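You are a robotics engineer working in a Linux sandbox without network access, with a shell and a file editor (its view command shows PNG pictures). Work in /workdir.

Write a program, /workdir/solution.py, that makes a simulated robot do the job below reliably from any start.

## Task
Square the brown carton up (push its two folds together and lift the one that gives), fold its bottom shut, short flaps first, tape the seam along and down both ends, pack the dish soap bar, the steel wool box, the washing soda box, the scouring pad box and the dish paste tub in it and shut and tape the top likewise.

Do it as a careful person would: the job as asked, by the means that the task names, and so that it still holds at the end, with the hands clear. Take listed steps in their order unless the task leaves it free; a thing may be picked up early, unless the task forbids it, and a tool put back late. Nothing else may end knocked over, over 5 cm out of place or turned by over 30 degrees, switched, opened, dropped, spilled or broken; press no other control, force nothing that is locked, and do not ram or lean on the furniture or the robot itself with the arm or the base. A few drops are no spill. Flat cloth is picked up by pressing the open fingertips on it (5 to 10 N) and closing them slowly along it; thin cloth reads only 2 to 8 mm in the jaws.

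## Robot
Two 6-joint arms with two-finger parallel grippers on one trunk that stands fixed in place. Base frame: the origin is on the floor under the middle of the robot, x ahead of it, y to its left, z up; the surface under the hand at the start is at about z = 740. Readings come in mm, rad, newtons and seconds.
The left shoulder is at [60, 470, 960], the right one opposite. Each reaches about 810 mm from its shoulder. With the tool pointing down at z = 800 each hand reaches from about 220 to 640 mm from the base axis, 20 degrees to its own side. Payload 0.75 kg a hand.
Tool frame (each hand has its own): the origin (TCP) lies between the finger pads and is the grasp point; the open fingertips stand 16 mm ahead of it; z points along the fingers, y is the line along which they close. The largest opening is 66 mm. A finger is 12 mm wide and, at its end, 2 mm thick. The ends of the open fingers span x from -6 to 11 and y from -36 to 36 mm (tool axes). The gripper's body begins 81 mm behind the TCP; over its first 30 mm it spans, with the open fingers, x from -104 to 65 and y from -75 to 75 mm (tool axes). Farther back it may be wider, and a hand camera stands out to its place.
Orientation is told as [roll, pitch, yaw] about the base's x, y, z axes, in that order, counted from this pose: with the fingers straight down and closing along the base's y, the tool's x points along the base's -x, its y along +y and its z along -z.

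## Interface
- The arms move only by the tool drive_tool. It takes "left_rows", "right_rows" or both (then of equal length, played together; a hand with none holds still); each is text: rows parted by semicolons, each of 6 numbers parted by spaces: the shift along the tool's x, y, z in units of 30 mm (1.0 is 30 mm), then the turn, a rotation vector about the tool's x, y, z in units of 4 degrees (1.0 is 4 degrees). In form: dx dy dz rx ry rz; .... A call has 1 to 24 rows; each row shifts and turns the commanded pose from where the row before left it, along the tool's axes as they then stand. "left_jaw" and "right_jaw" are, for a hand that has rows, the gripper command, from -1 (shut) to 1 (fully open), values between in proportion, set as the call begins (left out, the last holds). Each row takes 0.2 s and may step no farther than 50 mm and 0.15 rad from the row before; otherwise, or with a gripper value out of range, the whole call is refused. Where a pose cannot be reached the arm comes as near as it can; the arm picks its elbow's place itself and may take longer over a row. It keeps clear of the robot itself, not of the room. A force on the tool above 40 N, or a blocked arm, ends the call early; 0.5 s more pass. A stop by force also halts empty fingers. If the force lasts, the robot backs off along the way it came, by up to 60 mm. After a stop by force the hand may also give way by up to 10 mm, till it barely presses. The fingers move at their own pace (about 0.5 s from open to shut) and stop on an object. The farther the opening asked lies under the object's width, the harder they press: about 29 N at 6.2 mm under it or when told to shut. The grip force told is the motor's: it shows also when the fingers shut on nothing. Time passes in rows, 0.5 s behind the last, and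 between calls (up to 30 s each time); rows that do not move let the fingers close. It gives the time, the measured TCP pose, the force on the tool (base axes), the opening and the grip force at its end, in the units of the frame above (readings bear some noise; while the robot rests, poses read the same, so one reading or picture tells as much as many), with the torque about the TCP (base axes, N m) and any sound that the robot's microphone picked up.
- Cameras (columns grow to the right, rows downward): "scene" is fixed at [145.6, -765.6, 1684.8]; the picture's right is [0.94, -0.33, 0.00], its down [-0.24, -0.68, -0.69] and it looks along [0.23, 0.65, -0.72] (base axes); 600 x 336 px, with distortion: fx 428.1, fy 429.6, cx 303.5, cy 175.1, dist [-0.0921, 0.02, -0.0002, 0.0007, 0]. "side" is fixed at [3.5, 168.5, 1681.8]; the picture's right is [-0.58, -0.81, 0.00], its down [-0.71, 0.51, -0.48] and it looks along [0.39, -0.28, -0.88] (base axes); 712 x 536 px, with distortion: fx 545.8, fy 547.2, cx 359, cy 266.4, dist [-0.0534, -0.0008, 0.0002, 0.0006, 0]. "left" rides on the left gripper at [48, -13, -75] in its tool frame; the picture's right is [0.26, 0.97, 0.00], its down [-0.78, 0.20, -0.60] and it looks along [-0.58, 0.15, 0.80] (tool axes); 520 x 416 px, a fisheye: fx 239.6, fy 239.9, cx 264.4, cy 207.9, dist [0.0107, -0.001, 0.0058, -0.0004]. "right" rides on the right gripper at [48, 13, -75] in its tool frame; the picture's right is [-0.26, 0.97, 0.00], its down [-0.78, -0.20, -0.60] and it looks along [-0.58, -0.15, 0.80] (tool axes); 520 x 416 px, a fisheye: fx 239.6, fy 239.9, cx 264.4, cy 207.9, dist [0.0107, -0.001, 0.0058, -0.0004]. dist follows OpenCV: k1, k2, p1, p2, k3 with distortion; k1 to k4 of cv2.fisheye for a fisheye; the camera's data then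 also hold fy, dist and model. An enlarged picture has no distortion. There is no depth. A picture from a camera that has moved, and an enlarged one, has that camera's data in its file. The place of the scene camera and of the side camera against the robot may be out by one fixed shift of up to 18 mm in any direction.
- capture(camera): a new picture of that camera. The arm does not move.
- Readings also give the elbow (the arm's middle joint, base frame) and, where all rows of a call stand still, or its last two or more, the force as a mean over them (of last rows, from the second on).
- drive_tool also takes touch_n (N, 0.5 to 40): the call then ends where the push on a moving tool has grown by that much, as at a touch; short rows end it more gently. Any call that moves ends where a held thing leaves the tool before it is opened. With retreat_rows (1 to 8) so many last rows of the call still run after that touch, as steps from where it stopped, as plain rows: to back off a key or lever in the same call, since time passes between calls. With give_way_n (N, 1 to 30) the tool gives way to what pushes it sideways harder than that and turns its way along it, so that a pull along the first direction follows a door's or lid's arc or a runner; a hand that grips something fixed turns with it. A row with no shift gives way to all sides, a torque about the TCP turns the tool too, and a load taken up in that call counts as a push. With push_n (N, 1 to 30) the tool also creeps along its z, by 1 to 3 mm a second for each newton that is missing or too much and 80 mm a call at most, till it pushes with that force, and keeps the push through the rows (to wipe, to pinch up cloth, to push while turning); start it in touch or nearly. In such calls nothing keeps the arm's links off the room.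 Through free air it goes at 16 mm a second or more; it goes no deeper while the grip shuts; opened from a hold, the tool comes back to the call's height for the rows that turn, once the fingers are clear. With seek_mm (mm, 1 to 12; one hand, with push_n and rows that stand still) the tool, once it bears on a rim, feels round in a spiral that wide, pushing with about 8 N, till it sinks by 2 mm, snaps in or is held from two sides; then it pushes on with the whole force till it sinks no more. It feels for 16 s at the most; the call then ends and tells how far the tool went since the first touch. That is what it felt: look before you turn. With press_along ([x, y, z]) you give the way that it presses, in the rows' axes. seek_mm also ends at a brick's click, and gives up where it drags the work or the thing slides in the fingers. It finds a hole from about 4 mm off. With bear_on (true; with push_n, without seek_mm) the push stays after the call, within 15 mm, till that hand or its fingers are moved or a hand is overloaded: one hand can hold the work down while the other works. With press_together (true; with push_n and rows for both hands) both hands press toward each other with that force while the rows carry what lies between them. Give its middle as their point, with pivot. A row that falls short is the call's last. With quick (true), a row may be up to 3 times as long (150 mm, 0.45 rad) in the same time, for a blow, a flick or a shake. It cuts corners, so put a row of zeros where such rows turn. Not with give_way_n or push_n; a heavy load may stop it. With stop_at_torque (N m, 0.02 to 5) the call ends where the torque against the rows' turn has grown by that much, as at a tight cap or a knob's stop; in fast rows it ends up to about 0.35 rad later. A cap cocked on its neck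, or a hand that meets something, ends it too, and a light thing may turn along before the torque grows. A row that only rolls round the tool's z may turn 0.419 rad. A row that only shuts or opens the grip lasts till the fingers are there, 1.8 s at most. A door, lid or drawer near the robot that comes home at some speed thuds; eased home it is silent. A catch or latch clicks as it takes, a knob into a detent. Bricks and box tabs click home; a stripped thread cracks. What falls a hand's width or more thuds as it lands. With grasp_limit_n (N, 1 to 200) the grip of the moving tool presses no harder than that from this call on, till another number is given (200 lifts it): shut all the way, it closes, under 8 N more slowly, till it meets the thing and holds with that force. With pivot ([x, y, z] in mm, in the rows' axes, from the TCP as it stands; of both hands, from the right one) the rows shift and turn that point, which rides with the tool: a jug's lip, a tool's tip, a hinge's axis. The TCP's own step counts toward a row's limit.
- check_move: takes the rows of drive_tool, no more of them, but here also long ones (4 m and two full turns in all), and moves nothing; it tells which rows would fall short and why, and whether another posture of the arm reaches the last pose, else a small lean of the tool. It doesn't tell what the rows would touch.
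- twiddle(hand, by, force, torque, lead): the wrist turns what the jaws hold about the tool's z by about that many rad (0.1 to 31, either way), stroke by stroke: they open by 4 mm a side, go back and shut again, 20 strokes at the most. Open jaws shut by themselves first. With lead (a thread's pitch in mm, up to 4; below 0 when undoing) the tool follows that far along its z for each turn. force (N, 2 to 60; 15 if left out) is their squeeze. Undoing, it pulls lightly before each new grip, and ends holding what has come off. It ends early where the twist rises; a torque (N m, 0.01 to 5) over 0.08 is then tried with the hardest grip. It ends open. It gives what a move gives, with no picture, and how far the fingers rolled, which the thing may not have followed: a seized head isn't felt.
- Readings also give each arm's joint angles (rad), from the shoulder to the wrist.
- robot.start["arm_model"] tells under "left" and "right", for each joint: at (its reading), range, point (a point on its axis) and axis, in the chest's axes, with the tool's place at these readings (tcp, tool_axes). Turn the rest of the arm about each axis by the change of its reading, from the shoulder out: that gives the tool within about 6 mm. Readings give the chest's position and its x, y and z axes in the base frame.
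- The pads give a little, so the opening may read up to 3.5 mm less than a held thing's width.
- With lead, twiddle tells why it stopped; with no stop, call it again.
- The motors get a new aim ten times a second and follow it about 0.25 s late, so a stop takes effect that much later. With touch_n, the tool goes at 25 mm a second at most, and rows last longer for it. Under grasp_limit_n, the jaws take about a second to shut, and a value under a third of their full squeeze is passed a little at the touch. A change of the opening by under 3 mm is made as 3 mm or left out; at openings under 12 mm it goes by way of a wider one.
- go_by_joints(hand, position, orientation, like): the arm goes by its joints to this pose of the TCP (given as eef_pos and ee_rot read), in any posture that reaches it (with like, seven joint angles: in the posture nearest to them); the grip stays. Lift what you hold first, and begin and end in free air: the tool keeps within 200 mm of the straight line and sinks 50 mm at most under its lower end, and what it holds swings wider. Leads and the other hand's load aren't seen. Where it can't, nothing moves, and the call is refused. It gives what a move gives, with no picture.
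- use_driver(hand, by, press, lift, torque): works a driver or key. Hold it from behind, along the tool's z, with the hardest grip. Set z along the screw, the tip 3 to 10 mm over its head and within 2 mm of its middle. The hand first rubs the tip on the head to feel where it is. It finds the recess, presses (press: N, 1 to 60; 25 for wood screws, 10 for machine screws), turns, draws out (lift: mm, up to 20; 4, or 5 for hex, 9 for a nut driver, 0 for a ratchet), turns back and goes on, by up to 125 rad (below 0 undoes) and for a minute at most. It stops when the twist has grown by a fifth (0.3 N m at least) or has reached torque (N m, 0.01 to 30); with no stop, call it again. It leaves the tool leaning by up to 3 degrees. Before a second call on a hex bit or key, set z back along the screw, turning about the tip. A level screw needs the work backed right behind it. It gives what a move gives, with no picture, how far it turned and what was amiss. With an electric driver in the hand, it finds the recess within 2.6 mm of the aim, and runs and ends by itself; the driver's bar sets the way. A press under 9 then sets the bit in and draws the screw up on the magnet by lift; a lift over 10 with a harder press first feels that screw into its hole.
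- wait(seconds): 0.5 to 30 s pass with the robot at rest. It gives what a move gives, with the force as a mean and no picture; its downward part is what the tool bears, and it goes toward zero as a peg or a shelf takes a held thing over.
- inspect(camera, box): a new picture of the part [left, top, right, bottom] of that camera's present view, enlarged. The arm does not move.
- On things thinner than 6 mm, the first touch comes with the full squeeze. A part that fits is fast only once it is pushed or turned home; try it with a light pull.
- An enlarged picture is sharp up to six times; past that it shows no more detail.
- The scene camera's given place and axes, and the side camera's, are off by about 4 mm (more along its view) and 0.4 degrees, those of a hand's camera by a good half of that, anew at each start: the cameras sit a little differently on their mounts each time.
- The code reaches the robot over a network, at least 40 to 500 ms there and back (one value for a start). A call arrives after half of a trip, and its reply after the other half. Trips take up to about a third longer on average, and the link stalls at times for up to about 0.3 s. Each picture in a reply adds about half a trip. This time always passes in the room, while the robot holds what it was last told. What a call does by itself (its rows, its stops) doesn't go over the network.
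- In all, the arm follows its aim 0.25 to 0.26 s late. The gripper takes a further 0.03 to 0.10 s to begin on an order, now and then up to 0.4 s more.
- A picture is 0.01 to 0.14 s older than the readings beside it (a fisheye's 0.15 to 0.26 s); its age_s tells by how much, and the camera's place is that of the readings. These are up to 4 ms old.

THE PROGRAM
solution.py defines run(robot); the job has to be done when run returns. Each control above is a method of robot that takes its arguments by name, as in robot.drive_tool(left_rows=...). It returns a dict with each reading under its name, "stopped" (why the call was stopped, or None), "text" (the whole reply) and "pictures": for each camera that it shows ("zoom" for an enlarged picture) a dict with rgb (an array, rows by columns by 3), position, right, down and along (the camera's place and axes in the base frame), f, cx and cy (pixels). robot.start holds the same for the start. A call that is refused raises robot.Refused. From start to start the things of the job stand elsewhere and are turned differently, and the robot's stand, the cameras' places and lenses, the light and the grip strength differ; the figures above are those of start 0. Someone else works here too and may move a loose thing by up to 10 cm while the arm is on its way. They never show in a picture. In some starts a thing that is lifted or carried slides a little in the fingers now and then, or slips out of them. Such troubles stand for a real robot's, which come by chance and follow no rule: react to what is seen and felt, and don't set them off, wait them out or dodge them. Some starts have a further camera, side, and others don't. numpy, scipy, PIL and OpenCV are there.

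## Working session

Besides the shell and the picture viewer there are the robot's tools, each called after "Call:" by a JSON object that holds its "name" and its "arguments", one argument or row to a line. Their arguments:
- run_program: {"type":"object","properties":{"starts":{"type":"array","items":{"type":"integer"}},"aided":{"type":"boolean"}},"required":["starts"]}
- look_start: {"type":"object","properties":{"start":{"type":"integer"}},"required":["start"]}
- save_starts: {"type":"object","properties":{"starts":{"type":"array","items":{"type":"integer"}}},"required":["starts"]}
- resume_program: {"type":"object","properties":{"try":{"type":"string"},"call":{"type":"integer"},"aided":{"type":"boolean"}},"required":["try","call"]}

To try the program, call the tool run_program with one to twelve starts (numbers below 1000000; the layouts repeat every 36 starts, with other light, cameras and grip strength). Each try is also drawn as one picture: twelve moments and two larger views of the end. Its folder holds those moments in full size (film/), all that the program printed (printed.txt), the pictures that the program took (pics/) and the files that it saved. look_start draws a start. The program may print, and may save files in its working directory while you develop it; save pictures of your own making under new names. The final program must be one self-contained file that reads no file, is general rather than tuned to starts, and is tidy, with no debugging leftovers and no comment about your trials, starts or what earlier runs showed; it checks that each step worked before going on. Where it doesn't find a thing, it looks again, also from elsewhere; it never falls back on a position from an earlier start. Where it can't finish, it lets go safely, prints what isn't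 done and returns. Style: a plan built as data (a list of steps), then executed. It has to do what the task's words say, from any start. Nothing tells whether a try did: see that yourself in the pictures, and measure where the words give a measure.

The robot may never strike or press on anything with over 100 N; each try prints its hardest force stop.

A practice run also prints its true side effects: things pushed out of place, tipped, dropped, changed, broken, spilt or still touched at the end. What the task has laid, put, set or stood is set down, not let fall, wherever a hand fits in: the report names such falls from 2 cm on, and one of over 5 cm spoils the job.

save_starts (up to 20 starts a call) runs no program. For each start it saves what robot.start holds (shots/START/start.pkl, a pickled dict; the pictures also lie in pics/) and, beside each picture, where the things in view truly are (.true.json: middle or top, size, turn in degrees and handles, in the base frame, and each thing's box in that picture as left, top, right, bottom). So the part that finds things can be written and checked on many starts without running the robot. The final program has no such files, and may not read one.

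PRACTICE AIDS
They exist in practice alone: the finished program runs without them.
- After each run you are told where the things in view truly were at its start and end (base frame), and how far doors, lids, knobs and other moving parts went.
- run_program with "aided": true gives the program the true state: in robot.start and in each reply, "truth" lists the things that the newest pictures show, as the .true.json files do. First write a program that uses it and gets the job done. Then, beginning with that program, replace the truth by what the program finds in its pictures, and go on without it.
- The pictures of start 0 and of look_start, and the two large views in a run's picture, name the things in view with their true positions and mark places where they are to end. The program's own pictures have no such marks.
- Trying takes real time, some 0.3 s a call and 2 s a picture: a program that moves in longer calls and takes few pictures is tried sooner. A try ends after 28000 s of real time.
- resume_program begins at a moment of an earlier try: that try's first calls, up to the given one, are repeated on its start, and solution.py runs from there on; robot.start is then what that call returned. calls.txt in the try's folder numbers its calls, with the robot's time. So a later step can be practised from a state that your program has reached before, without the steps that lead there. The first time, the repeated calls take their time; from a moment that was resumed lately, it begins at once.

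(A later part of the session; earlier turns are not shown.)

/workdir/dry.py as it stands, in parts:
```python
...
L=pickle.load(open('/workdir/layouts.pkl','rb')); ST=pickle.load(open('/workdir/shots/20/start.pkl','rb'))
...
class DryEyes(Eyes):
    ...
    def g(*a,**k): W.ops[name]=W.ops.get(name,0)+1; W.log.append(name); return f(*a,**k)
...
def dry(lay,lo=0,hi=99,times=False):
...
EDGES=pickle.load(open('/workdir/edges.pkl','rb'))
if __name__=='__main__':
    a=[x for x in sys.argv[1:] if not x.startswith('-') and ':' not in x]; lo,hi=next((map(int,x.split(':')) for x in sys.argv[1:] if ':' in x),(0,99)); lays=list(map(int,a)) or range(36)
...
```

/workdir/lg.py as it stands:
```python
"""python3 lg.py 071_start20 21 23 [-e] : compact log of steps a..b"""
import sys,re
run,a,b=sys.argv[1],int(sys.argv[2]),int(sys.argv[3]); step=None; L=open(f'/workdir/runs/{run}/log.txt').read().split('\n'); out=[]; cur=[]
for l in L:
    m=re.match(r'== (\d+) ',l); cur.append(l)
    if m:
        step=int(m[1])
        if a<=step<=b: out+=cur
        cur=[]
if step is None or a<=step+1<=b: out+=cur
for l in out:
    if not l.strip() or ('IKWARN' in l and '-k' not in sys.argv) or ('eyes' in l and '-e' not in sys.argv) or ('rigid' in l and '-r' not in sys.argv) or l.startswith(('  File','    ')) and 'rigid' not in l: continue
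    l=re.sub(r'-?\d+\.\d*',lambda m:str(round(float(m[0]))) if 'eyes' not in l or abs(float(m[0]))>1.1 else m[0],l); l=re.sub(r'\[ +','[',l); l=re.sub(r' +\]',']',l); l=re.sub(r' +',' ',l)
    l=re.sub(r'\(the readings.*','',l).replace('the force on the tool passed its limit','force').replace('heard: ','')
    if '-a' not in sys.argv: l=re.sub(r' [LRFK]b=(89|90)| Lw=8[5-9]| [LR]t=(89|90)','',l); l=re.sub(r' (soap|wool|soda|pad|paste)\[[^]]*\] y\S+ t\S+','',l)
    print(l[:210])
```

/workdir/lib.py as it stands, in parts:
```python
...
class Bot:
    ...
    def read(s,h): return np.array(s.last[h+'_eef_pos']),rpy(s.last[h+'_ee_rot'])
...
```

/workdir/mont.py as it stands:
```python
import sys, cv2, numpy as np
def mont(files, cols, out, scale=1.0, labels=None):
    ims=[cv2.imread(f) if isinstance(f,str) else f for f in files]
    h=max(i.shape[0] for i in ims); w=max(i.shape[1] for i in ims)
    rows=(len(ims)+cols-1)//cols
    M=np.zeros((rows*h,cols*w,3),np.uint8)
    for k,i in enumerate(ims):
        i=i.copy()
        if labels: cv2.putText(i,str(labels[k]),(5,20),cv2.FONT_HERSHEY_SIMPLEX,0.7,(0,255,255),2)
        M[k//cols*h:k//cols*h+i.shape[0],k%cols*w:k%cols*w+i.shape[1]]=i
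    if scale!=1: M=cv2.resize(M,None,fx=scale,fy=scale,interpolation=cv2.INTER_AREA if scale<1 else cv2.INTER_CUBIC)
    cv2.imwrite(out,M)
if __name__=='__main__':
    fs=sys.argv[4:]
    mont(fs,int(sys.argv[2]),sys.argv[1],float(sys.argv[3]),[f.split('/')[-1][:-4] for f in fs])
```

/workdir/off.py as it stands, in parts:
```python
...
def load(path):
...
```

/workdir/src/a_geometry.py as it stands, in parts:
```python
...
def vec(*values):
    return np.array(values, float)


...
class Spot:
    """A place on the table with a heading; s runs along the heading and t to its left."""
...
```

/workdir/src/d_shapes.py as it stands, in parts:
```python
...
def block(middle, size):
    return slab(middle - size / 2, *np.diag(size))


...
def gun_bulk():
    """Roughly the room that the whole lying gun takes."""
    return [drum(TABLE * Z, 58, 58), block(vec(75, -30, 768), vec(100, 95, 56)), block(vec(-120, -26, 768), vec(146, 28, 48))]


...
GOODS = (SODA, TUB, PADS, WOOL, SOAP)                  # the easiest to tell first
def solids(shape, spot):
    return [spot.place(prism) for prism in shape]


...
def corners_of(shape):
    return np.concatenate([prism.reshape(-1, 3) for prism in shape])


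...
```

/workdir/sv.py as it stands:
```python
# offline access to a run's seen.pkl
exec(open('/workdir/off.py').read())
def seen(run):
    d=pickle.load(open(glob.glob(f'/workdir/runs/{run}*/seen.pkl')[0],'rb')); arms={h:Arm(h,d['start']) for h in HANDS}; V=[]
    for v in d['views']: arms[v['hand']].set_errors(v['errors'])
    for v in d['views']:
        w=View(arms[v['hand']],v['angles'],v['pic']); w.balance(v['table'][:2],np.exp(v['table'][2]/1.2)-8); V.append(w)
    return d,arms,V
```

```bash
cd /workdir; cat > topv.py <<'E'
import sys,json,glob
sys.argv+=['-q']
src=open('dry.py').read().split("if __name__")[0]; exec(src)
def things(l):
    out={}
    for f in glob.glob(f'shots/{l}/pics/*.true.json'):
        T=json.load(open(f)); T=T if isinstance(T,list) else T.get('things',T)
        for t in T: out[t['name']]=t
    return out
K=0.42
def px(P): P=np.asarray(P,float); return np.int32(np.c_[(400-P[:,1])*K,(900-P[:,0])*K])
def poly(im,P,c,fill=False):
    h=cv2.convexHull(px(P)); cv2.fillConvexPoly(im,h,c) if fill else cv2.polylines(im,[h],True,c,1)
ims=[]
for l in [int(x) for x in sys.argv[1:] if x[0]!='-']:
    im=np.full((int(720*K),int(1000*K),3),255,np.uint8); n,e=EDGES[l]; poly(im,[[n,e],[n,-700],[900,-700],[900,e]],(215,235,215),True)
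    for name,t in things(l).items():
        if 'carton' in name or 'gun' in name: continue
        good=[g for g in GOODS if g.name==name]
        if 'corners' in t: poly(im,t['corners'],(200,120,200),True)
        else: poly(im,corners_of(solids([block(vec(0,0,0),vec(*t['size']))],Spot(vec(*t['centre']),t['yaw']))),tuple(map(int,good[0].ground[::-1]*.8)) if good else (200,120,200),True)
    for b in solids(gun_bulk(),Spot(np.array(L[l]['hub'],float),90)): poly(im,corners_of([b]),(150,150,255))
    j,info,w=dry(l,0,7)
    for b in solids(gun_bulk(),j.gun): poly(im,corners_of([b]),(0,0,220))
    poly(im,corners_of(solids([block(vec(0,0,0),vec(207,147,10))],j.box)),(0,80,140))
    cv2.circle(im,tuple(px([[60,-470]])[0].tolist()),int(660*K),(180,180,180)); cv2.putText(im,str(l),(5,20),0,.7,(0,0,0),2); ims.append(im)
while len(ims)%3: ims.append(ims[0]*0)
cv2.imwrite('v/top.png',np.vstack([np.hstack(ims[i:i+3]) for i in range(0,len(ims),3)]))
E
python3 topv.py 24 33 15 10 14 34 8 1 13 32 12 20
```

```text
(no output)
```

View /workdir/v/top.png

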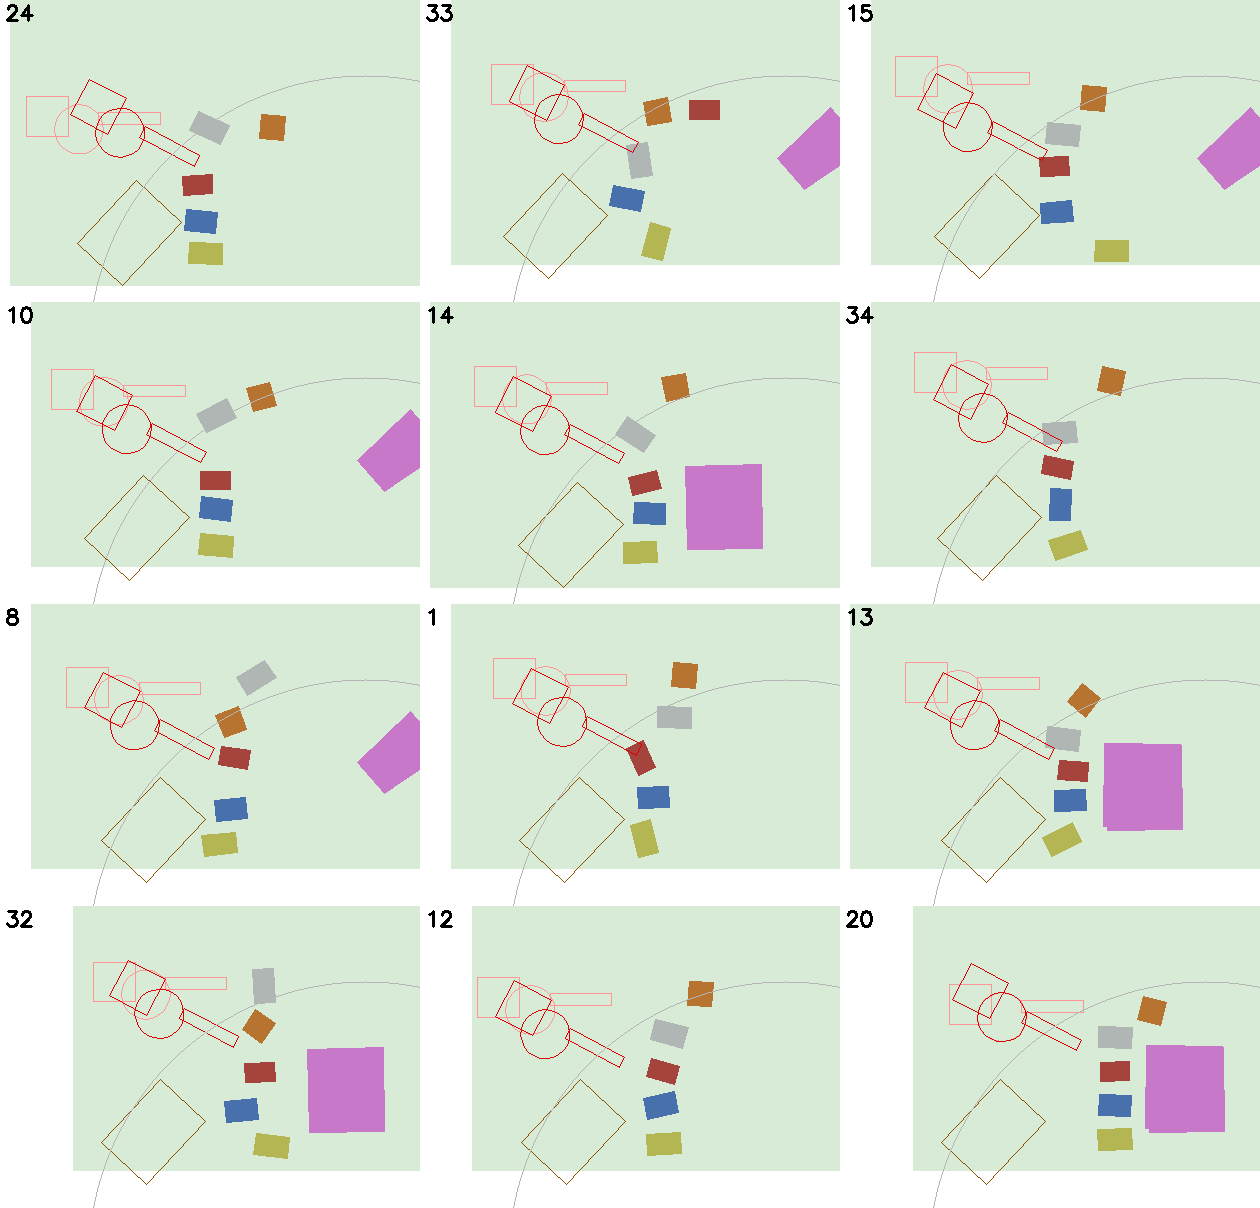

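```bash
cd /workdir; python3 lg.py 071_start32 6 10 -e | grep -v "roll \|rip" | cut -c1-230 | head -30; echo; python3 lg.py 071_start32 22 22 -e | cut -c1-250 | head -20; ls runs/071_start32/*.png | tail -40 | xargs -n1 basename | tr '\n' ' '
```

```text
 eyes #119 tape gun: [670, 29, 93] 0.99 116
 eyes #128 tape gun: [661, 37, 66] 0.99 120
 eyes #141 tape gun: [645, -4, 66] 0.99 120
== 6 lay the tape gun ready done at call 142 t=314
#151 turned: l[393 107 953] d[0 -1 0] F[5 -6 0] box[360 39 862] 137
#157 right folded: l[402 118 951] d[8 10 1] F[8 4 8] r[330 42 916] d[-2 0 1] F[-6 -8 20] Kb=4 box[372 52 860] 138 tilt91
 eyes #161 standing carton: [371, 49, 137, -0.94, 88, 91, 90] 0.79 196
#166 left folded: l[419 28 910] d[-2 1 -5] F[6 -1 20] r[332 43 915] d[0 1 0] F[-1 -2 18] Kt=11 box[370 50 861] 138
#170 held: l[402 7 912] d[-2 2 -2] F[6 -6 8] r[297 20 1018] d[-3 3 -2] F[3 8 0] Kb=88 Kt=7 box[368 50 861] 138
 eyes #172 standing carton: [369, 45, 137, 90, 90, 90, 90] 0.94 144
== 7 fold the long bottom flaps done at call 172 t=361
 eyes #174 tape gun: [644, -2, 66] 0.99 120
 eyes #190 held gun: [-0.01, -0.07, -0.01, 8, 2, -4] 0.66 90 [494, -191, 852]
#191 plumb: l[401 2 912] d[-2 1 -2] F[-8 7 13] r[464 -169 1078] d[0 -2 2] F[7 4 -4] Kb=87 box[368 48 864] 139
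== 8 take the tape gun done at call 191 t=390
 [219] snap
== 9 tape the bottom done at call 222 t=456
#224 tilted: r[636 -87 1017] d[0 -3 6] F[-5 -3 -2] box[370 46 861] 139
#226 standing: r[640 -77 969] d[0 -2 2] F[-9 -3 -3] box[370 46 861] 139
#228 leaning: r[624 -116 956] d[3 0 21] F[9 2 1] box[370 46 861] 139
#231 lying: r[623 -117 771] d[2 -1 3] F[-12 -6 3] box[370 46 861] 139
 eyes #235 tape gun: [647, 0.03, 66] 0.99 120
== 10 lay the tape gun down done at call 235 t=477

 eyes #476 tape gun: [647, 0.44, 66] 0.99 120
#483 gripped: l[400 -3 842] d[-3 4 -2] F[5 -5 5] r[626 -114 769] d[2 -1 2] F[-8 -4 3] Kt=90 Ft=87 box[366 44 792] 136
 [484] stopped in row 10 (right hand): the arm was blocked; the commanded pose is now the measured one
 eyes #490 held gun: [0.01, 0.0, -0.01, -0.85, 0.39, -0.02] 0.11 11 [630, -158, 562]
#491 plumb: l[400 -4 842] d[-3 1 -2] F[-9 4 13] r[605 -143 782] d[4 3 4] F[-4 -2 -2] Kt=90 Ft=87 box[366 44 792] 136
== 22 take the tape gun again done at call 491 t=881
468_n_left_folded.png 472_n_held.png 483_n_gripped.png 491_n_plumb.png 496_n_roll_-136_-20.png 503_n_roll_-108_-53.png 507_n_roll_-108_-12.png 510_n_roll_-104_-53.png 514_n_roll_-104_-12.png 517_n_roll_-100_-53.png 520_n_roll_-100_-12.png 523_n_roll_-93_26.png 526_n_roll_-45_12.png 529_n_roll_-93_24.png 532_n_roll_-45_8.png 535_n_roll_-93_24.png 538_n_roll_-45_4.png 542_n_roll_35_12.png 545_n_roll_-45_24.png 548_n_roll_35_8.png 550_n_roll_-45_24.png 553_n_roll_35_4.png 556_n_roll_106_12.png 558_n_roll_35_24.png 561_n_roll_106_8.png 563_n_roll_35_24.png 566_n_roll_106_4.png 568_n_roll_132_12.png 570_n_roll_108_-10.png 573_n_roll_108_-58.png 575_n_roll_104_-10.png 577_n_roll_104_-58.png 579_n_roll_100_-10.png 581_n_roll_100_-58.png 584_n_roll_215_-20.png 588_n_tilted.png 590_n_standing.png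 592_n_leaning.png 595_n_lying.png film.png 
```

```bash
cd /workdir; for s in 0 33 5; do echo "--- $s"; grep -h "stopped\|blocked\|out of reach\|eyes.* tape:" runs/071_start$s/log.txt | cut -c1-330; done
```

```text
--- 0
   eyes #242 tape: [[0.84, 0.77, 0.77], [-9.0, -9.0, -9.0]]
   eyes #242 tape: [[1.09, 0.76, 0.73, 0.75, 0.78, 0.77, 0.78, 0.76, 0.72, 0.69], [0.63, 0.59, 0.59, 0.63, 0.61, 0.57, -9.0, -9.0, -9.0, -9.0], [0.12, 0.19, 0.26, 0.26, 0.34, 0.36, 0.39, 0.38, -9.0, -9.0], [-9.0, -9.0, -9.0, -9.0, -9.0, -9.0, -9.0, -9.0, -9.0, -9.0]]
   eyes #242 tape: [[0.35, 0.02, -0.0], [-9.0, -9.0, -9.0]]
   eyes #581 tape: [[0.03, 0.35, 0.43], [-9.0, -9.0, -9.0]]
   eyes #581 tape: [[0.96, 0.74, 0.77, 0.78, 0.78, 0.76, 0.72, 0.73, 0.73, 0.16], [0.61, 0.59, 0.6, 0.56, 0.57, 0.57, 0.57, 0.58, 0.54, 0.12], [0.17, 0.28, 0.28, 0.3, 0.28, 0.27, 0.27, 0.31, -9.0, -9.0], [-9.0, -9.0, -9.0, -9.0, -9.0, -9.0, -9.0, -9.0, -9.0, -9.0]]
   eyes #581 tape: [[0.33, 0.01, 0.0], [-9.0, -9.0, -9.0]]
--- 33
  [97] stopped in row 16 (left hand): the force on the tool passed its limit at 40 N (the readings are from after the stop); the commanded pose is now the measured one
   eyes #314 tape: [[0.79, 0.72, 0.67], [-9.0, -9.0, -9.0]]
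   eyes #314 tape: [[1.06, 0.71, 0.73, 0.73, 0.73, 0.74, 0.73, 0.76, 0.74, 0.68], [0.65, 0.63, 0.59, 0.62, 0.61, 0.6, 0.58, 0.46, -9.0, -9.0], [0.22, 0.36, 0.35, 0.48, 0.32, 0.34, 0.18, 0.2, 0.25, -9.0], [-9.0, -9.0, -9.0, -9.0, -9.0, -9.0, -9.0, -9.0, -9.0, -9.0]]
   eyes #314 tape: [[0.27, 0.27, 0.23], [-9.0, -9.0, -9.0]]
   eyes #627 tape: [[0.74, 0.61, 0.58], [-9.0, -9.0, -9.0]]
   eyes #627 tape: [[0.91, 0.75, 0.78, 0.78, 0.79, 0.75, 0.76, 0.76, 0.7, 0.68], [0.61, 0.62, 0.62, 0.62, 0.63, 0.63, 0.57, 0.52, 0.49, 0.52], [0.14, 0.2, 0.34, 0.25, -0.01, -0.12, -0.06, 0.07, -9.0, -9.0], [-9.0, -9.0, -9.0, -9.0, -9.0, -9.0, -9.0, -9.0, -9.0, -9.0]]
   eyes #627 tape: [[0.21, 0.12, 0.15], [-9.0, -9.0, -9.0]]
--- 5
  [131] right hand out of reach, approached as far as the arm can: row 1 (row 1: joint 2 at its end (1 is at the shoulder); short by 6.0 mm and 0.017 rad)
  [133] right hand out of reach, approached as far as the arm can: row 2 (row 2: joint 2 at its end (1 is at the shoulder); short by 7.0 mm and 0.0 rad)
   eyes #262 tape: [[0.02, 0.74, 0.74], [-9.0, -9.0, -9.0]]
   eyes #262 tape: [[0.63, 0.61, 0.57, 0.6, 0.65, 0.69, 0.7, 0.69, 0.74, 0.72], [0.58, 0.57, 0.55, 0.54, 0.52, 0.57, 0.55, 0.59, 0.54, -9.0], [0.31, 0.27, 0.26, 0.36, 0.49, 0.49, 0.48, 0.37, -9.0, -9.0], [-9.0, -9.0, -9.0, -9.0, -9.0, -9.0, -9.0, -9.0, -9.0, -9.0]]
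   eyes #262 tape: [[0.35, 0.32, 0.3], [-9.0, -9.0, -9.0]]
  [565] heard: rip, snap, rip | stopped in row 21 (right hand): the force on the tool passed its limit at 40 N (the readings are from after the stop); the commanded pose is now the measured one
  [570] heard: rip | stopped in row 5 (right hand): the force on the tool passed its limit at 40 N (the readings are from after the stop); the commanded pose is now the measured one
  [576] stopped in row 5 (right hand): the force on the tool passed its limit at 40 N (the readings are from after the stop); the commanded pose is now the measured one
   eyes #596 tape: [[0.01, -0.01, 0.42], [-9.0, -9.0, -9.0]]
   eyes #596 tape: [[0.83, 0.62, 0.65, 0.74, 0.7, 0.72, 0.74, 0.76, 0.77, 0.22], [0.57, 0.55, 0.55, 0.56, 0.57, 0.56, 0.56, 0.57, 0.56, 0.12], [0.22, 0.17, 0.23, 0.27, 0.24, 0.09, 0.03, 0.04, 0.05, 0.12], [-9.0, -9.0, -9.0, -9.0, -9.0, -9.0, -9.0, -9.0, -9.0, -9.0]]
   eyes #596 tape: [[0.23, 0.21, 0.24], [-9.0, -9.0, -9.0]]
  [617] right hand out of reach, approached as far as the arm can: row 13 (row 13: joint 2 at its end (1 is at the shoulder); short by 3.0 mm and 0.0 rad)
  [620] right hand out of reach, approached as far as the arm can: row 1 (row 1: joint 2 at its end (1 is at the shoulder); short by 10.0 mm and 0.017 rad)
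  [622] stopped in row 3 (right hand): the force on the tool passed its limit at 40 N (the readings are from after the stop); the commanded pose is now the measured one
```

```bash
cd /workdir; python3 lg.py 071_start0 9 9 -r | cut -c1-170; python3 lg.py 071_start0 23 23 -r | cut -c1-170; ls runs/071_start0/*roll*.png | xargs -n1 basename | tr '\n' ' '
```

```text
#182 roll -136 -20: l[386 -1 912] d[-1 -2 -2] F[-5 3 14] r[273 141 1107] d[-2 2 -11] F[-1 1 -1] Kb=88 Kt=4 Ft=3 box[346 34 863] 136
 rigid[-133 -2 -31] lean 11 F[-1 0 -1] M[-24 -17 -12] w22
#187 roll -108 -53: l[386 -1 911] d[-1 -1 -3] F[-3 1 14] r[288 130 1086] d[4 0 1] F[0 17 -3] Kb=88 Kt=4 box[347 34 861] 136
 rigid[-101 4 -52] lean 7 F[-12 12 -3] M[-15 76 -4] w22
#189 roll -108 -12: l[386 -1 911] d[-1 -1 -3] F[-4 3 14] r[329 90 1136] d[9 -5 15] F[3 12 1] Kb=88 Kt=4 box[348 34 861] 135
 rigid[-90 12 1] lean 19 F[-7 11 1] M[-13 11 -12] w22
#191 roll -104 -53: l[386 -1 911] d[-1 -1 -3] F[-2 0 13] r[295 126 1085] d[9 -2 0] F[0 16 -2] Kb=88 Kt=4 box[348 34 861] 135
 rigid[-87 6 -53] lean 6 F[-11 11 -2] M[7 96 7] w23
#193 roll -104 -12: l[387 -1 911] d[0 -2 -3] F[-2 2 15] r[336 84 1136] d[13 -8 14] F[4 13 0] Kb=88 Kt=4 box[348 34 861] 135
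 rigid[-76 13 0] lean 18 F[-6 12 0] M[-14 33 0] w23
#195 roll -100 -53: l[387 -1 911] d[0 -2 -3] F[-1 1 13] r[303 119 1084] d[13 -5 -1] F[-1 16 -3] Kb=88 Kt=4 box[348 34 861] 135
 rigid[-75 8 -54] lean 5 F[-12 10 -3] M[12 103 -8] w24
 [196] rip, rip
#197 roll -100 -12: l[387 -2 911] d[0 -2 -3] F[-2 0 14] r[342 80 1135] d[16 -9 14] F[2 13 1] Kb=88 Kt=4 box[348 34 861] 135
 rigid[-64 15 -1] lean 17 F[-8 11 1] M[-1 41 -13] w25
#199 roll -93 26: l[387 -1 911] d[0 -2 -3] F[-2 1 15] r[326 88 1163] d[-4 3 3] F[4 12 0] Kb=88 Kt=4 box[348 34 861] 135
 rigid[-100 1 30] lean 21 F[-6 12 0] M[-16 -35 -9] w22
 [202] rip, rip
#203 roll -45 12: l[387 -1 911] d[0 -2 -3] F[-1 0 14] r[338 75 1154] d[1 -4 4] F[-3 -6 4] Kt=4 box[348 33 861] 135
 rigid[-45 0 16] lean 12 F[2 -7 4] M[18 51 8] w22
 [205] rip, rip
 [206] rip
#207 roll 35 12: l[420 50 912] d[-1 1 -2] F[0 2 16] r[439 -22 1144] d[3 -4 4] F[6 7 7] Kt=4 box[348 34 861] 135
 rigid[44 3 15] lean 25 F[-1 9 7] M[10 35 -6] w22
 [208] rip, rip
 [209] rip
#210 roll 106 12: l[420 50 912] d[-1 1 -2] F[-1 3 16] r[539 -122 1106] d[4 -7 0] F[-9 -3 -6] Kt=3 box[348 33 862] 135
 rigid[130 0 1] lean 40 F[-4 -9 -6] M[2 -52 -15] w22
#212 roll 132 12: l[420 50 912] d[-1 1 -2] F[-2 3 15] r[588 -170 1080] d[1 -4 20] F[-8 0 -4] Kt=3 box[348 33 862] 135
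 rigid[138 6 29] lean 61 F[-6 -6 -4] M[-10 -64 -13] w22
 [213] rip
#214 roll 108 -10: l[420 50 912] d[-1 1 -2] F[-1 1 15] r[594 -167 985] d[0 7 17] F[11 0 -6] Kt=3 box[349 32 861] 135
 rigid[101 8 15] lean 84 F[8 8 -6] M[6 -5 10] w22
#216 roll 108 -58: l[420 50 912] d[-1 0 -2] F[-1 0 14] r[596 -168 942] d[1 6 22] F[-5 0 4] Kt=3 box[349 32 861] 135
 rigid[100 6 -18] lean 87 F[-4 -3 4] M[-4 100 -22] w23
 [218] snap
#219 roll 215 -20: l[420 50 912] d[-1 0 -2] F[-1 1 15] r[547 -129 1124] d[-1 -1 10] F[2 0 -9] Kt=3 box[349 32 861] 135
 rigid[216 4 -11] lean 20 F[1 1 -9] M[-11 -10 16] w22
== 9 tape the bottom done at call 221 t=480
#530 roll -136 -20: l[381 -8 842] d[-2 0 -3] F[-6 5 14] r[267 130 1033] d[0 0 -12] F[-1 -1 -1] Kt=90 Ft=88 box[342 28 792] 135
 rigid[-131 -3 -32] lean 11 F[0 -2 -1] M[-9 -11 1] w22
 [534] rip
#535 roll -108 -53: l[381 -8 842] d[-2 0 -3] F[-4 3 14] r[284 118 1012] d[8 -3 0] F[0 16 -3] Kt=90 Ft=88 box[342 28 792] 135
 rigid[-98 3 -53] lean 7 F[-11 12 -3] M[-16 84 -10] w22
 [536] snap, rip
#537 roll -108 -12: l[381 -8 842] d[-2 -1 -3] F[-5 3 14] r[323 81 1060] d[10 -6 12] F[3 13 -1] Kt=90 Ft=88 box[342 28 792] 135
 rigid[-91 9 -1] lean 19 F[-7 11 -1] M[-12 28 2] w23
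#539 roll -93 26: l[381 -8 842] d[-2 -1 -3] F[-4 2 15] r[323 77 1090] d[-1 0 4] F[4 8 -4] Kt=90 Ft=88 box[342 28 792] 135
 rigid[-95 0 30] lean 21 F[-3 8 -4] M[16 -25 -2] w22
 [541] snap, rip
#542 roll -45 12: l[382 -8 842] d[-1 -1 -3] F[-4 2 14] r[333 67 1079] d[3 -3 2] F[-3 -8 2] Kt=90 Ft=90 box[342 28 792] 135
 rigid[-39 1 14] lean 11 F[3 -8 2] M[18 35 7] w22
 [544] rip, rip
 [545] rip, rip
#546 roll 35 12: l[416 44 843] d[0 2 -2] F[-4 4 11] r[434 -30 1071] d[3 -6 3] F[3 3 7] Kt=90 Ft=90 box[342 28 792] 135
 rigid[50 -1 13] lean 24 F[0 4 7] M[-23 22 12] w22
 [547] rip, rip
 [548] rip
#549 roll 106 12: l[416 44 843] d[0 1 -2] F[-4 4 11] r[537 -125 1034] d[5 -8 0] F[-6 -1 -4] Kt=90 Ft=90 box[343 28 792] 135
 rigid[130 1 2] lean 41 F[-4 -5 -4] M[-5 -53 -4] w22
#551 roll 132 12: l[416 44 843] d[0 1 -2] F[-4 3 13] r[588 -170 1007] d[3 -4 18] F[-11 -1 -3] Kt=90 Ft=90 box[343 28 792] 135
 rigid[140 7 27] lean 61 F[-7 -8 -3] M[-4 -64 -14] w22
 [552] rip
#553 roll 108 -10: l[416 44 843] d[0 1 -2] F[-5 4 13] r[600 -175 911] d[7 -1 14] F[12 -2 -8] Kt=90 Ft=90 box[343 28 792] 135
 rigid[114 11 6] lean 82 F[11 7 -8] M[5 -38 11] w22
#555 roll 108 -58: l[416 44 843] d[0 1 -2] F[-3 3 12] r[602 -175 873] d[9 -1 23] F[-6 -3 6] Kt=90 Ft=90 box[343 28 792] 135
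 rigid[112 12 -22] lean 85 F[-2 -6 6] M[-6 98 -21] w23
 [557] snap
#558 roll 215 -20: l[416 44 843] d[0 1 -2] F[-1 4 13] r[546 -132 1050] d[0 -1 9] F[4 0 -7] Kt=90 Ft=90 box[343 28 792] 135
 rigid[218 4 -12] lean 20 F[3 3 -7] M[-7 -6 14] w22
== 23 tape the top done at call 560 t=1084
```

```bash
cd /workdir; R=runs/071_start0; python3 mont.py v/m.png 4 0.5 $R/187_n_roll_-108_-53.png $R/197_n_roll_-100_-12.png $R/212_n_roll_132_12.png $R/214_n_roll_108_-10.png $R/216_n_roll_108_-58.png $R/219_n_roll_215_-20.png $R/535_n_roll_-108_-53.png $R/537_n_roll_-108_-12.png $R/542_n_roll_-45_12.png $R/553_n_roll_108_-10.png $R/555_n_roll_108_-58.png $R/558_n_roll_215_-20.png; python3 - <<'E'
import sys
exec(open('/workdir/sv.py').read())
ims=[]
for run in ('071_start0','071_start5','071_start33'):
    import pickle
    S=pickle.load(open(f'/workdir/runs/{run}/seen.pkl','rb'))
    fs=[f for f in S['finds'] if f[0]=='tape'][::3]
    for f in fs:
        for i in f[2]: ims.append(cv2.resize(S['views'][i]['pic']['rgb'][:,:,::-1][:260,90:430],None,fx=.75,fy=.75))
cv2.imwrite('/workdir/v/m2.png',np.vstack([np.hstack(ims[i:i+6]) for i in range(0,18,6)]))
E
```

```text
(no output)
```

View /workdir/v/m.png

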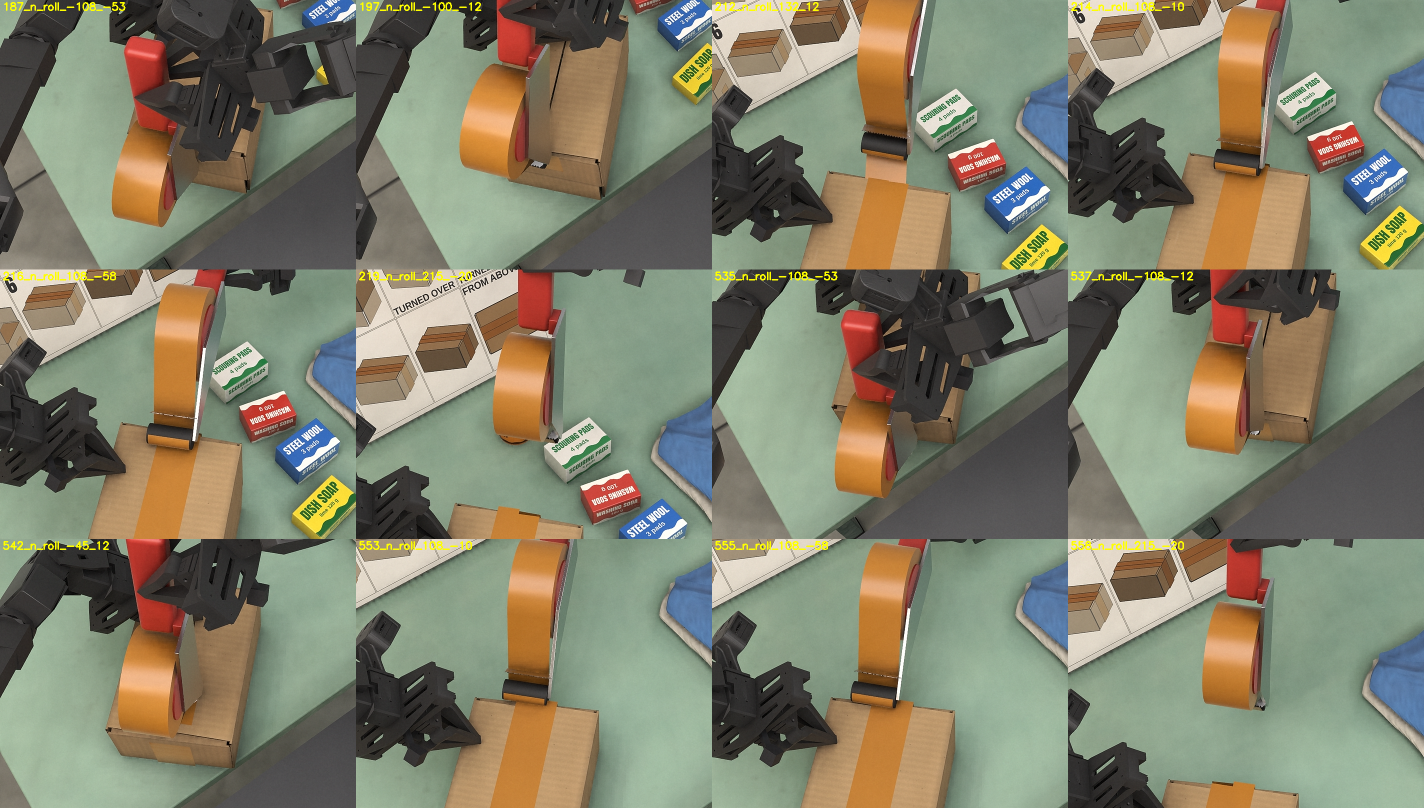

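View /workdir/v/m2.png

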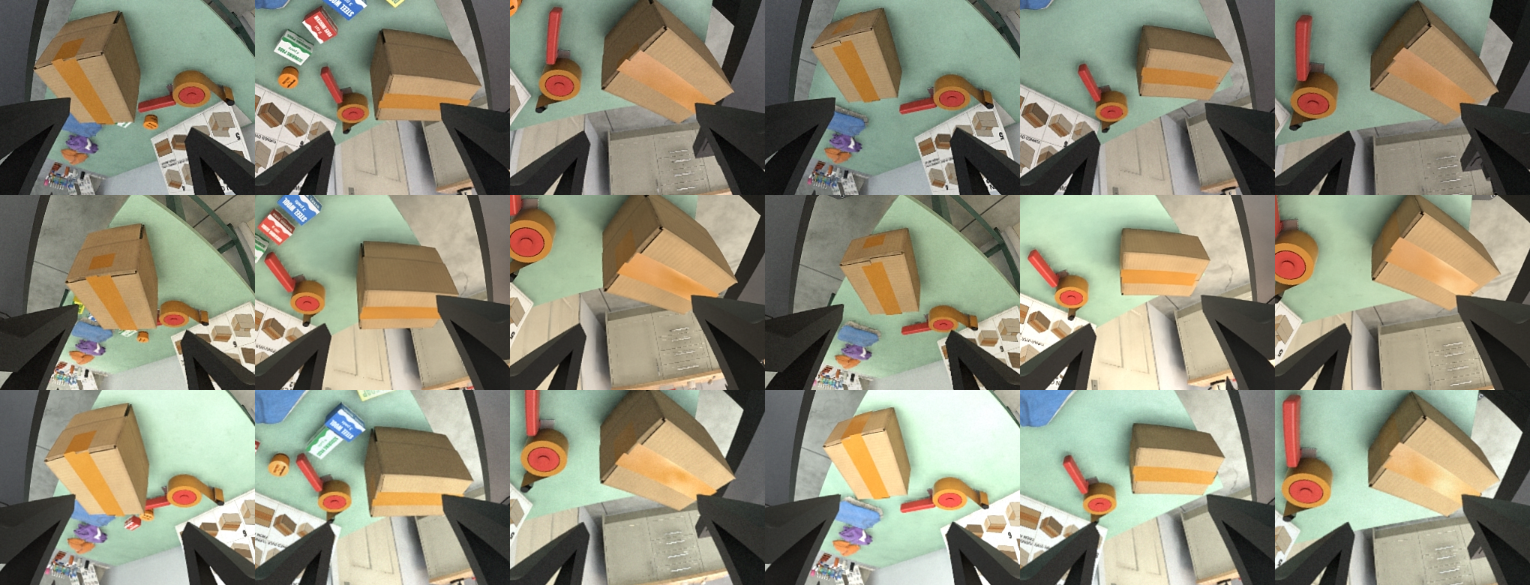

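```bash
cd /workdir; python3 lg.py 071_start5 22 23 -r -e | sed 's/l\[[^]]*\] d\[[^]]*\] F\[[^]]*\] //' | cut -c1-170; grep -h "held gun" runs/071*/log.txt | cut -c1-120;  R=runs/071_start5; ls $R/*.png | xargs -n1 basename | sed -n '/^5[5-9]/p' | tr '\n' ' '
```

```text
 eyes #526 tape gun: [674, -43, 63] 0.99 120
#533 gripped: r[648 -155 768] d[2 0 0] F[-3 -2 4] Kt=90 Ft=88 box[412 38 792] 137
 eyes #540 held gun: [0.0, -0.05, 0.0, 6, 0.85, -2] 0.73 98 [533, -201, 851]
#541 plumb: r[506 -178 1074] d[0 -1 -1] F[4 3 -5] Kt=90 Ft=88 box[412 39 792] 137
== 22 take the tape gun again done at call 541 t=1033
#544 roll -136 -20: r[328 124 1043] d[2 -2 -5] F[0 2 0] Kt=90 Ft=88 box[412 39 792] 137
 rigid[-132 0 -25] lean 12 F[-1 1 0] M[-21 -28 -10] w22
 [547] rip
#548 roll -108 -53: r[340 117 1004] d[5 0 -11] F[1 16 -4] Kt=90 Ft=88 box[412 39 792] 137
 rigid[-97 0 -64] lean 6 F[-10 12 -4] M[-18 68 -6] w22
 [549] snap, rip
#550 roll -108 -12: r[378 82 1046] d[6 -1 -6] F[3 14 -3] Kt=90 Ft=88 box[412 38 792] 137
 rigid[-96 3 -19] lean 19 F[-8 13 -3] M[-25 40 7] w23
#552 roll -93 26: r[383 76 1079] d[1 3 -10] F[5 8 -4] Kt=90 Ft=88 box[412 38 792] 137
 rigid[-95 -1 16] lean 21 F[-2 10 -4] M[21 -24 1] w22
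 [554] snap, rip
#555 roll -45 12: r[391 65 1080] d[2 -2 -1] F[-5 -8 1] Kt=90 Ft=90 box[412 38 792] 137
 rigid[-40 0 11] lean 10 F[2 -9 1] M[17 24 5] w22
 [557] rip, rip
 [558] rip, rip
#559 roll 35 12: r[490 -29 1068] d[0 -1 -2] F[-9 -5 2] Kt=90 Ft=90 box[412 38 792] 137
 rigid[38 -3 9] lean 25 F[-3 -10 2] M[15 55 -3] w22
 [560] rip, rip
 [561] rip
#562 roll 106 12: r[593 -127 1025] d[2 -5 -11] F[-12 -3 -6] Kt=90 Ft=90 box[412 38 792] 137
 rigid[126 -7 -9] lean 41 F[-7 -10 -6] M[5 -52 -12] w22
#564 roll 132 12: r[644 -170 999] d[0 2 9] F[-16 -2 -4] Kt=90 Ft=90 box[412 38 792] 137
 rigid[130 0 21] lean 62 F[-11 -12 -4] M[-1 -60 -10] w22
 [565] rip, snap, rip | stopped in row 21 (right hand): force at 40 N 
#567 roll 108 -10: r[648 -180 863] d[0 0 0] F[-14 -3 0] Kt=90 Ft=90 box[412 38 792] 136
 rigid[104 -6 -40] lean 83 F[-8 -11 0] M[4 -44 -7] w24
#569 roll 108 -58: r[651 -170 884] d[-1 10 34] F[-18 -6 3] Kt=90 Ft=90 box[412 38 792] 136
 rigid[101 5 -27] lean 81 F[-9 -17 3] M[-8 -82 5] w24
 [570] rip | stopped in row 5 (right hand): force at 40 N 
#572 roll 215 -20: r[646 -173 850] d[0 0 0] F[2 1 -3] Kt=90 Ft=90 box[412 38 792] 136
 rigid[103 -4 -72] lean 78 F[1 2 -3] M[3 -24 -1] w23
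== 23 tape the top done at call 574 t=1100
   eyes #178 held gun: [-0.02, -0.05, -0.01, 7.27, 0.98, -4.91] 0.53 67 [468.18, -189.16, 851.7]
   eyes #526 held gun: [-0.0, -0.1, -0.01, 5.28, 1.24, -6.11] 0.67 76 [473.52, -188.17, 856.91]
   eyes #201 held gun: [-0.0, -0.03, -0.0, 8.85, 1.12, -6.24] 0.69 83 [475.69, -191.86, 853.68]
   eyes #163 held gun: [0.0, -0.04, -0.0, 7.64, 1.81, -4.63] 0.81 112 [483.15, -196.04, 848.89]
   eyes #488 held gun: [0.0, -0.08, -0.01, 6.34, 1.89, -4.05] 0.79 77 [316.32, -279.64, 855.16]
   eyes #174 held gun: [-0.0, -0.07, -0.0, 4.42, 0.86, -5.59] 0.61 86 [469.79, -142.11, 856.24]
   eyes #190 held gun: [-0.01, -0.07, -0.01, 8.36, 1.62, -4.25] 0.66 90 [493.84, -191.48, 851.64]
   eyes #490 held gun: [0.01, 0.0, -0.01, -0.85, 0.39, -0.02] 0.11 11 [630.37, -158.24, 561.64]
   eyes #252 held gun: [-0.01, -0.11, -0.01, 4.56, 1.04, -2.28] 0.62 87 [502.51, -176.18, 855.83]
   eyes #573 held gun: [-0.0, -0.18, -0.0, 4.68, 1.41, -1.99] 0.6 74 [515.57, -180.14, 862.78]
   eyes #169 held gun: [-0.01, 0.01, -0.0, 4.63, 1.53, -0.88] 0.64 88 [458.79, -194.08, 851.16]
   eyes #207 held gun: [-0.0, -0.09, 0.0, 7.55, 1.23, -2.63] 0.68 97 [538.18, -181.19, 849.79]
   eyes #540 held gun: [0.0, -0.05, 0.0, 6.06, 0.85, -2.26] 0.73 98 [533.13, -201.24, 850.66]
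   eyes #192 held gun: [-0.01, -0.11, -0.01, 2.83, 2.62, -2.32] 0.61 89 [476.3, -184.81, 846.58]
550_n_roll_-108_-12.png 552_n_roll_-93_26.png 555_n_roll_-45_12.png 559_n_roll_35_12.png 562_n_roll_106_12.png 564_n_roll_132_12.png 567_n_roll_108_-10.png 569_n_roll_108_-58.png 572_n_roll_215_-20.png 577_n_tilted.png 579_n_standing.png 581_n_leaning.png 584_n_lying.png 
```

```bash
cd /workdir; cat gunfit.py | head -40; grep -n "^48[3-5]" runs/071_start32/calls.txt | cut -c1-200
```

```text
"""python3 gunfit.py RUNDIR : true gun pose on the lane from the side zooms of the roll notes"""
import sys,json,re,os
exec(open('/workdir/off.py').read())
class SV(View):
    def __init__(s,png,js):
        s.lens=dict(js,rgb=cv2.imread(png)[:,:,::-1]); s.eye0=np.array(js['position'],float); s.eye=s.eye0.copy(); s.axes=np.c_[js['right'],js['down'],js['along']]
        s.rgb=cv2.GaussianBlur(s.lens['rgb'].astype(np.float32),(0,0),.7); s.shades=shades(s.rgb)
    def project(s,P):
        r=(P-s.eye)@s.axes; return r[...,:2]/r[...,2:]*s.lens['f']+[s.lens['cx'],s.lens['cy']]
def zoom(run,png):
    im=cv2.imread(png)
    for j in sorted(glob.glob(run+'/pics/*zoom*.json')):
        o=cv2.imread(j[:-4]+'png')
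        if o.shape==im.shape and abs(o[::8,::8].astype(int)-im[::8,::8]).mean()<1: return SV(png,json.load(open(j)))
def gun_on(lane,hinge,s,t,z,lean):
    al=-Z*cos(lean)-lane.along*sin(lean); A=np.c_[al,np.cross(lane.across,al),lane.across]
    return [lane.at(s,t,hinge+z)+(p-ROLLER)@A.T for p in lying_gun()]
if __name__=='__main__':
    run=glob.glob('/workdir/runs/'+sys.argv[1]+'*')[0]; shift=None; tc=None; T=[]
    for l in open(run+'/log.txt'):
        m=re.match(r'#(\d+) roll (\S+) (\S+?)( \S+)?:.*box\[(.*)\] (\d+)',l)
        if not m: continue
        v=zoom(run,glob.glob(f'{run}/{int(m[1]):03d}_*.png')[0]); c=np.array(m[5].split(),float); box=Spot(c,float(m[6])); hinge=ON_FLAPS if c[2]>830 else ON_BOTTOM; lane=Spot(c,box.yaw-180)
        tc=tc or v.table_colour(); v.balance(*tc)
        if shift is None:
            f=lambda x:[b+x for b in solids(standing_carton(hinge,SHUT),box)]
            best=max((refine([v],f,'card',vec(a,b,0),vec(15,15,15)) for a in (-12,0,12) for b in (-12,0,12)),key=lambda r:r[2]); shift=best[0]; print('shift',*best)
        v.eye=v.eye0-shift; s0,z0=float(m[2]),float(m[3]); red=np.nan_to_num(v.coloured('red'))>.5
        def iou(x):
            im=np.zeros(red.shape,np.uint8)
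            for b in gun_on(lane,hinge,x[0],0,x[1],x[2]): cv2.fillConvexPoly(im,cv2.convexHull(np.int32(v.project(b.reshape(-1,3)))),1)
            return (im&red).sum()-.5*(im&~red&~v.blocked).sum()
        from scipy.optimize import minimize
        G=[(s0+a,z0+b,c_) for a in range(-60,31,15) for b in range(-20,81,15) for c_ in range(-10,95,8)]; x=np.array(max(G,key=iou),float)
        x=minimize(lambda x:-iou(x),x,method='Nelder-Mead',options=dict(initial_simplex=x+np.r_[np.zeros((1,3)),np.diag([6,6,4.])],xatol=.3)).x
        r=refine([v],lambda x:gun_on(lane,hinge,x[0],0,x[1],x[2]),'red',x,vec(10,10,5)); print(m[1],'sent',m[2],m[3],m[4] or '','true s,z,lean',r[0],f'{r[1]:.2f}')
483:483 872.4 s inspect
484:484 875.0 s drive_tool
485:485 876.2 s drive_tool
```

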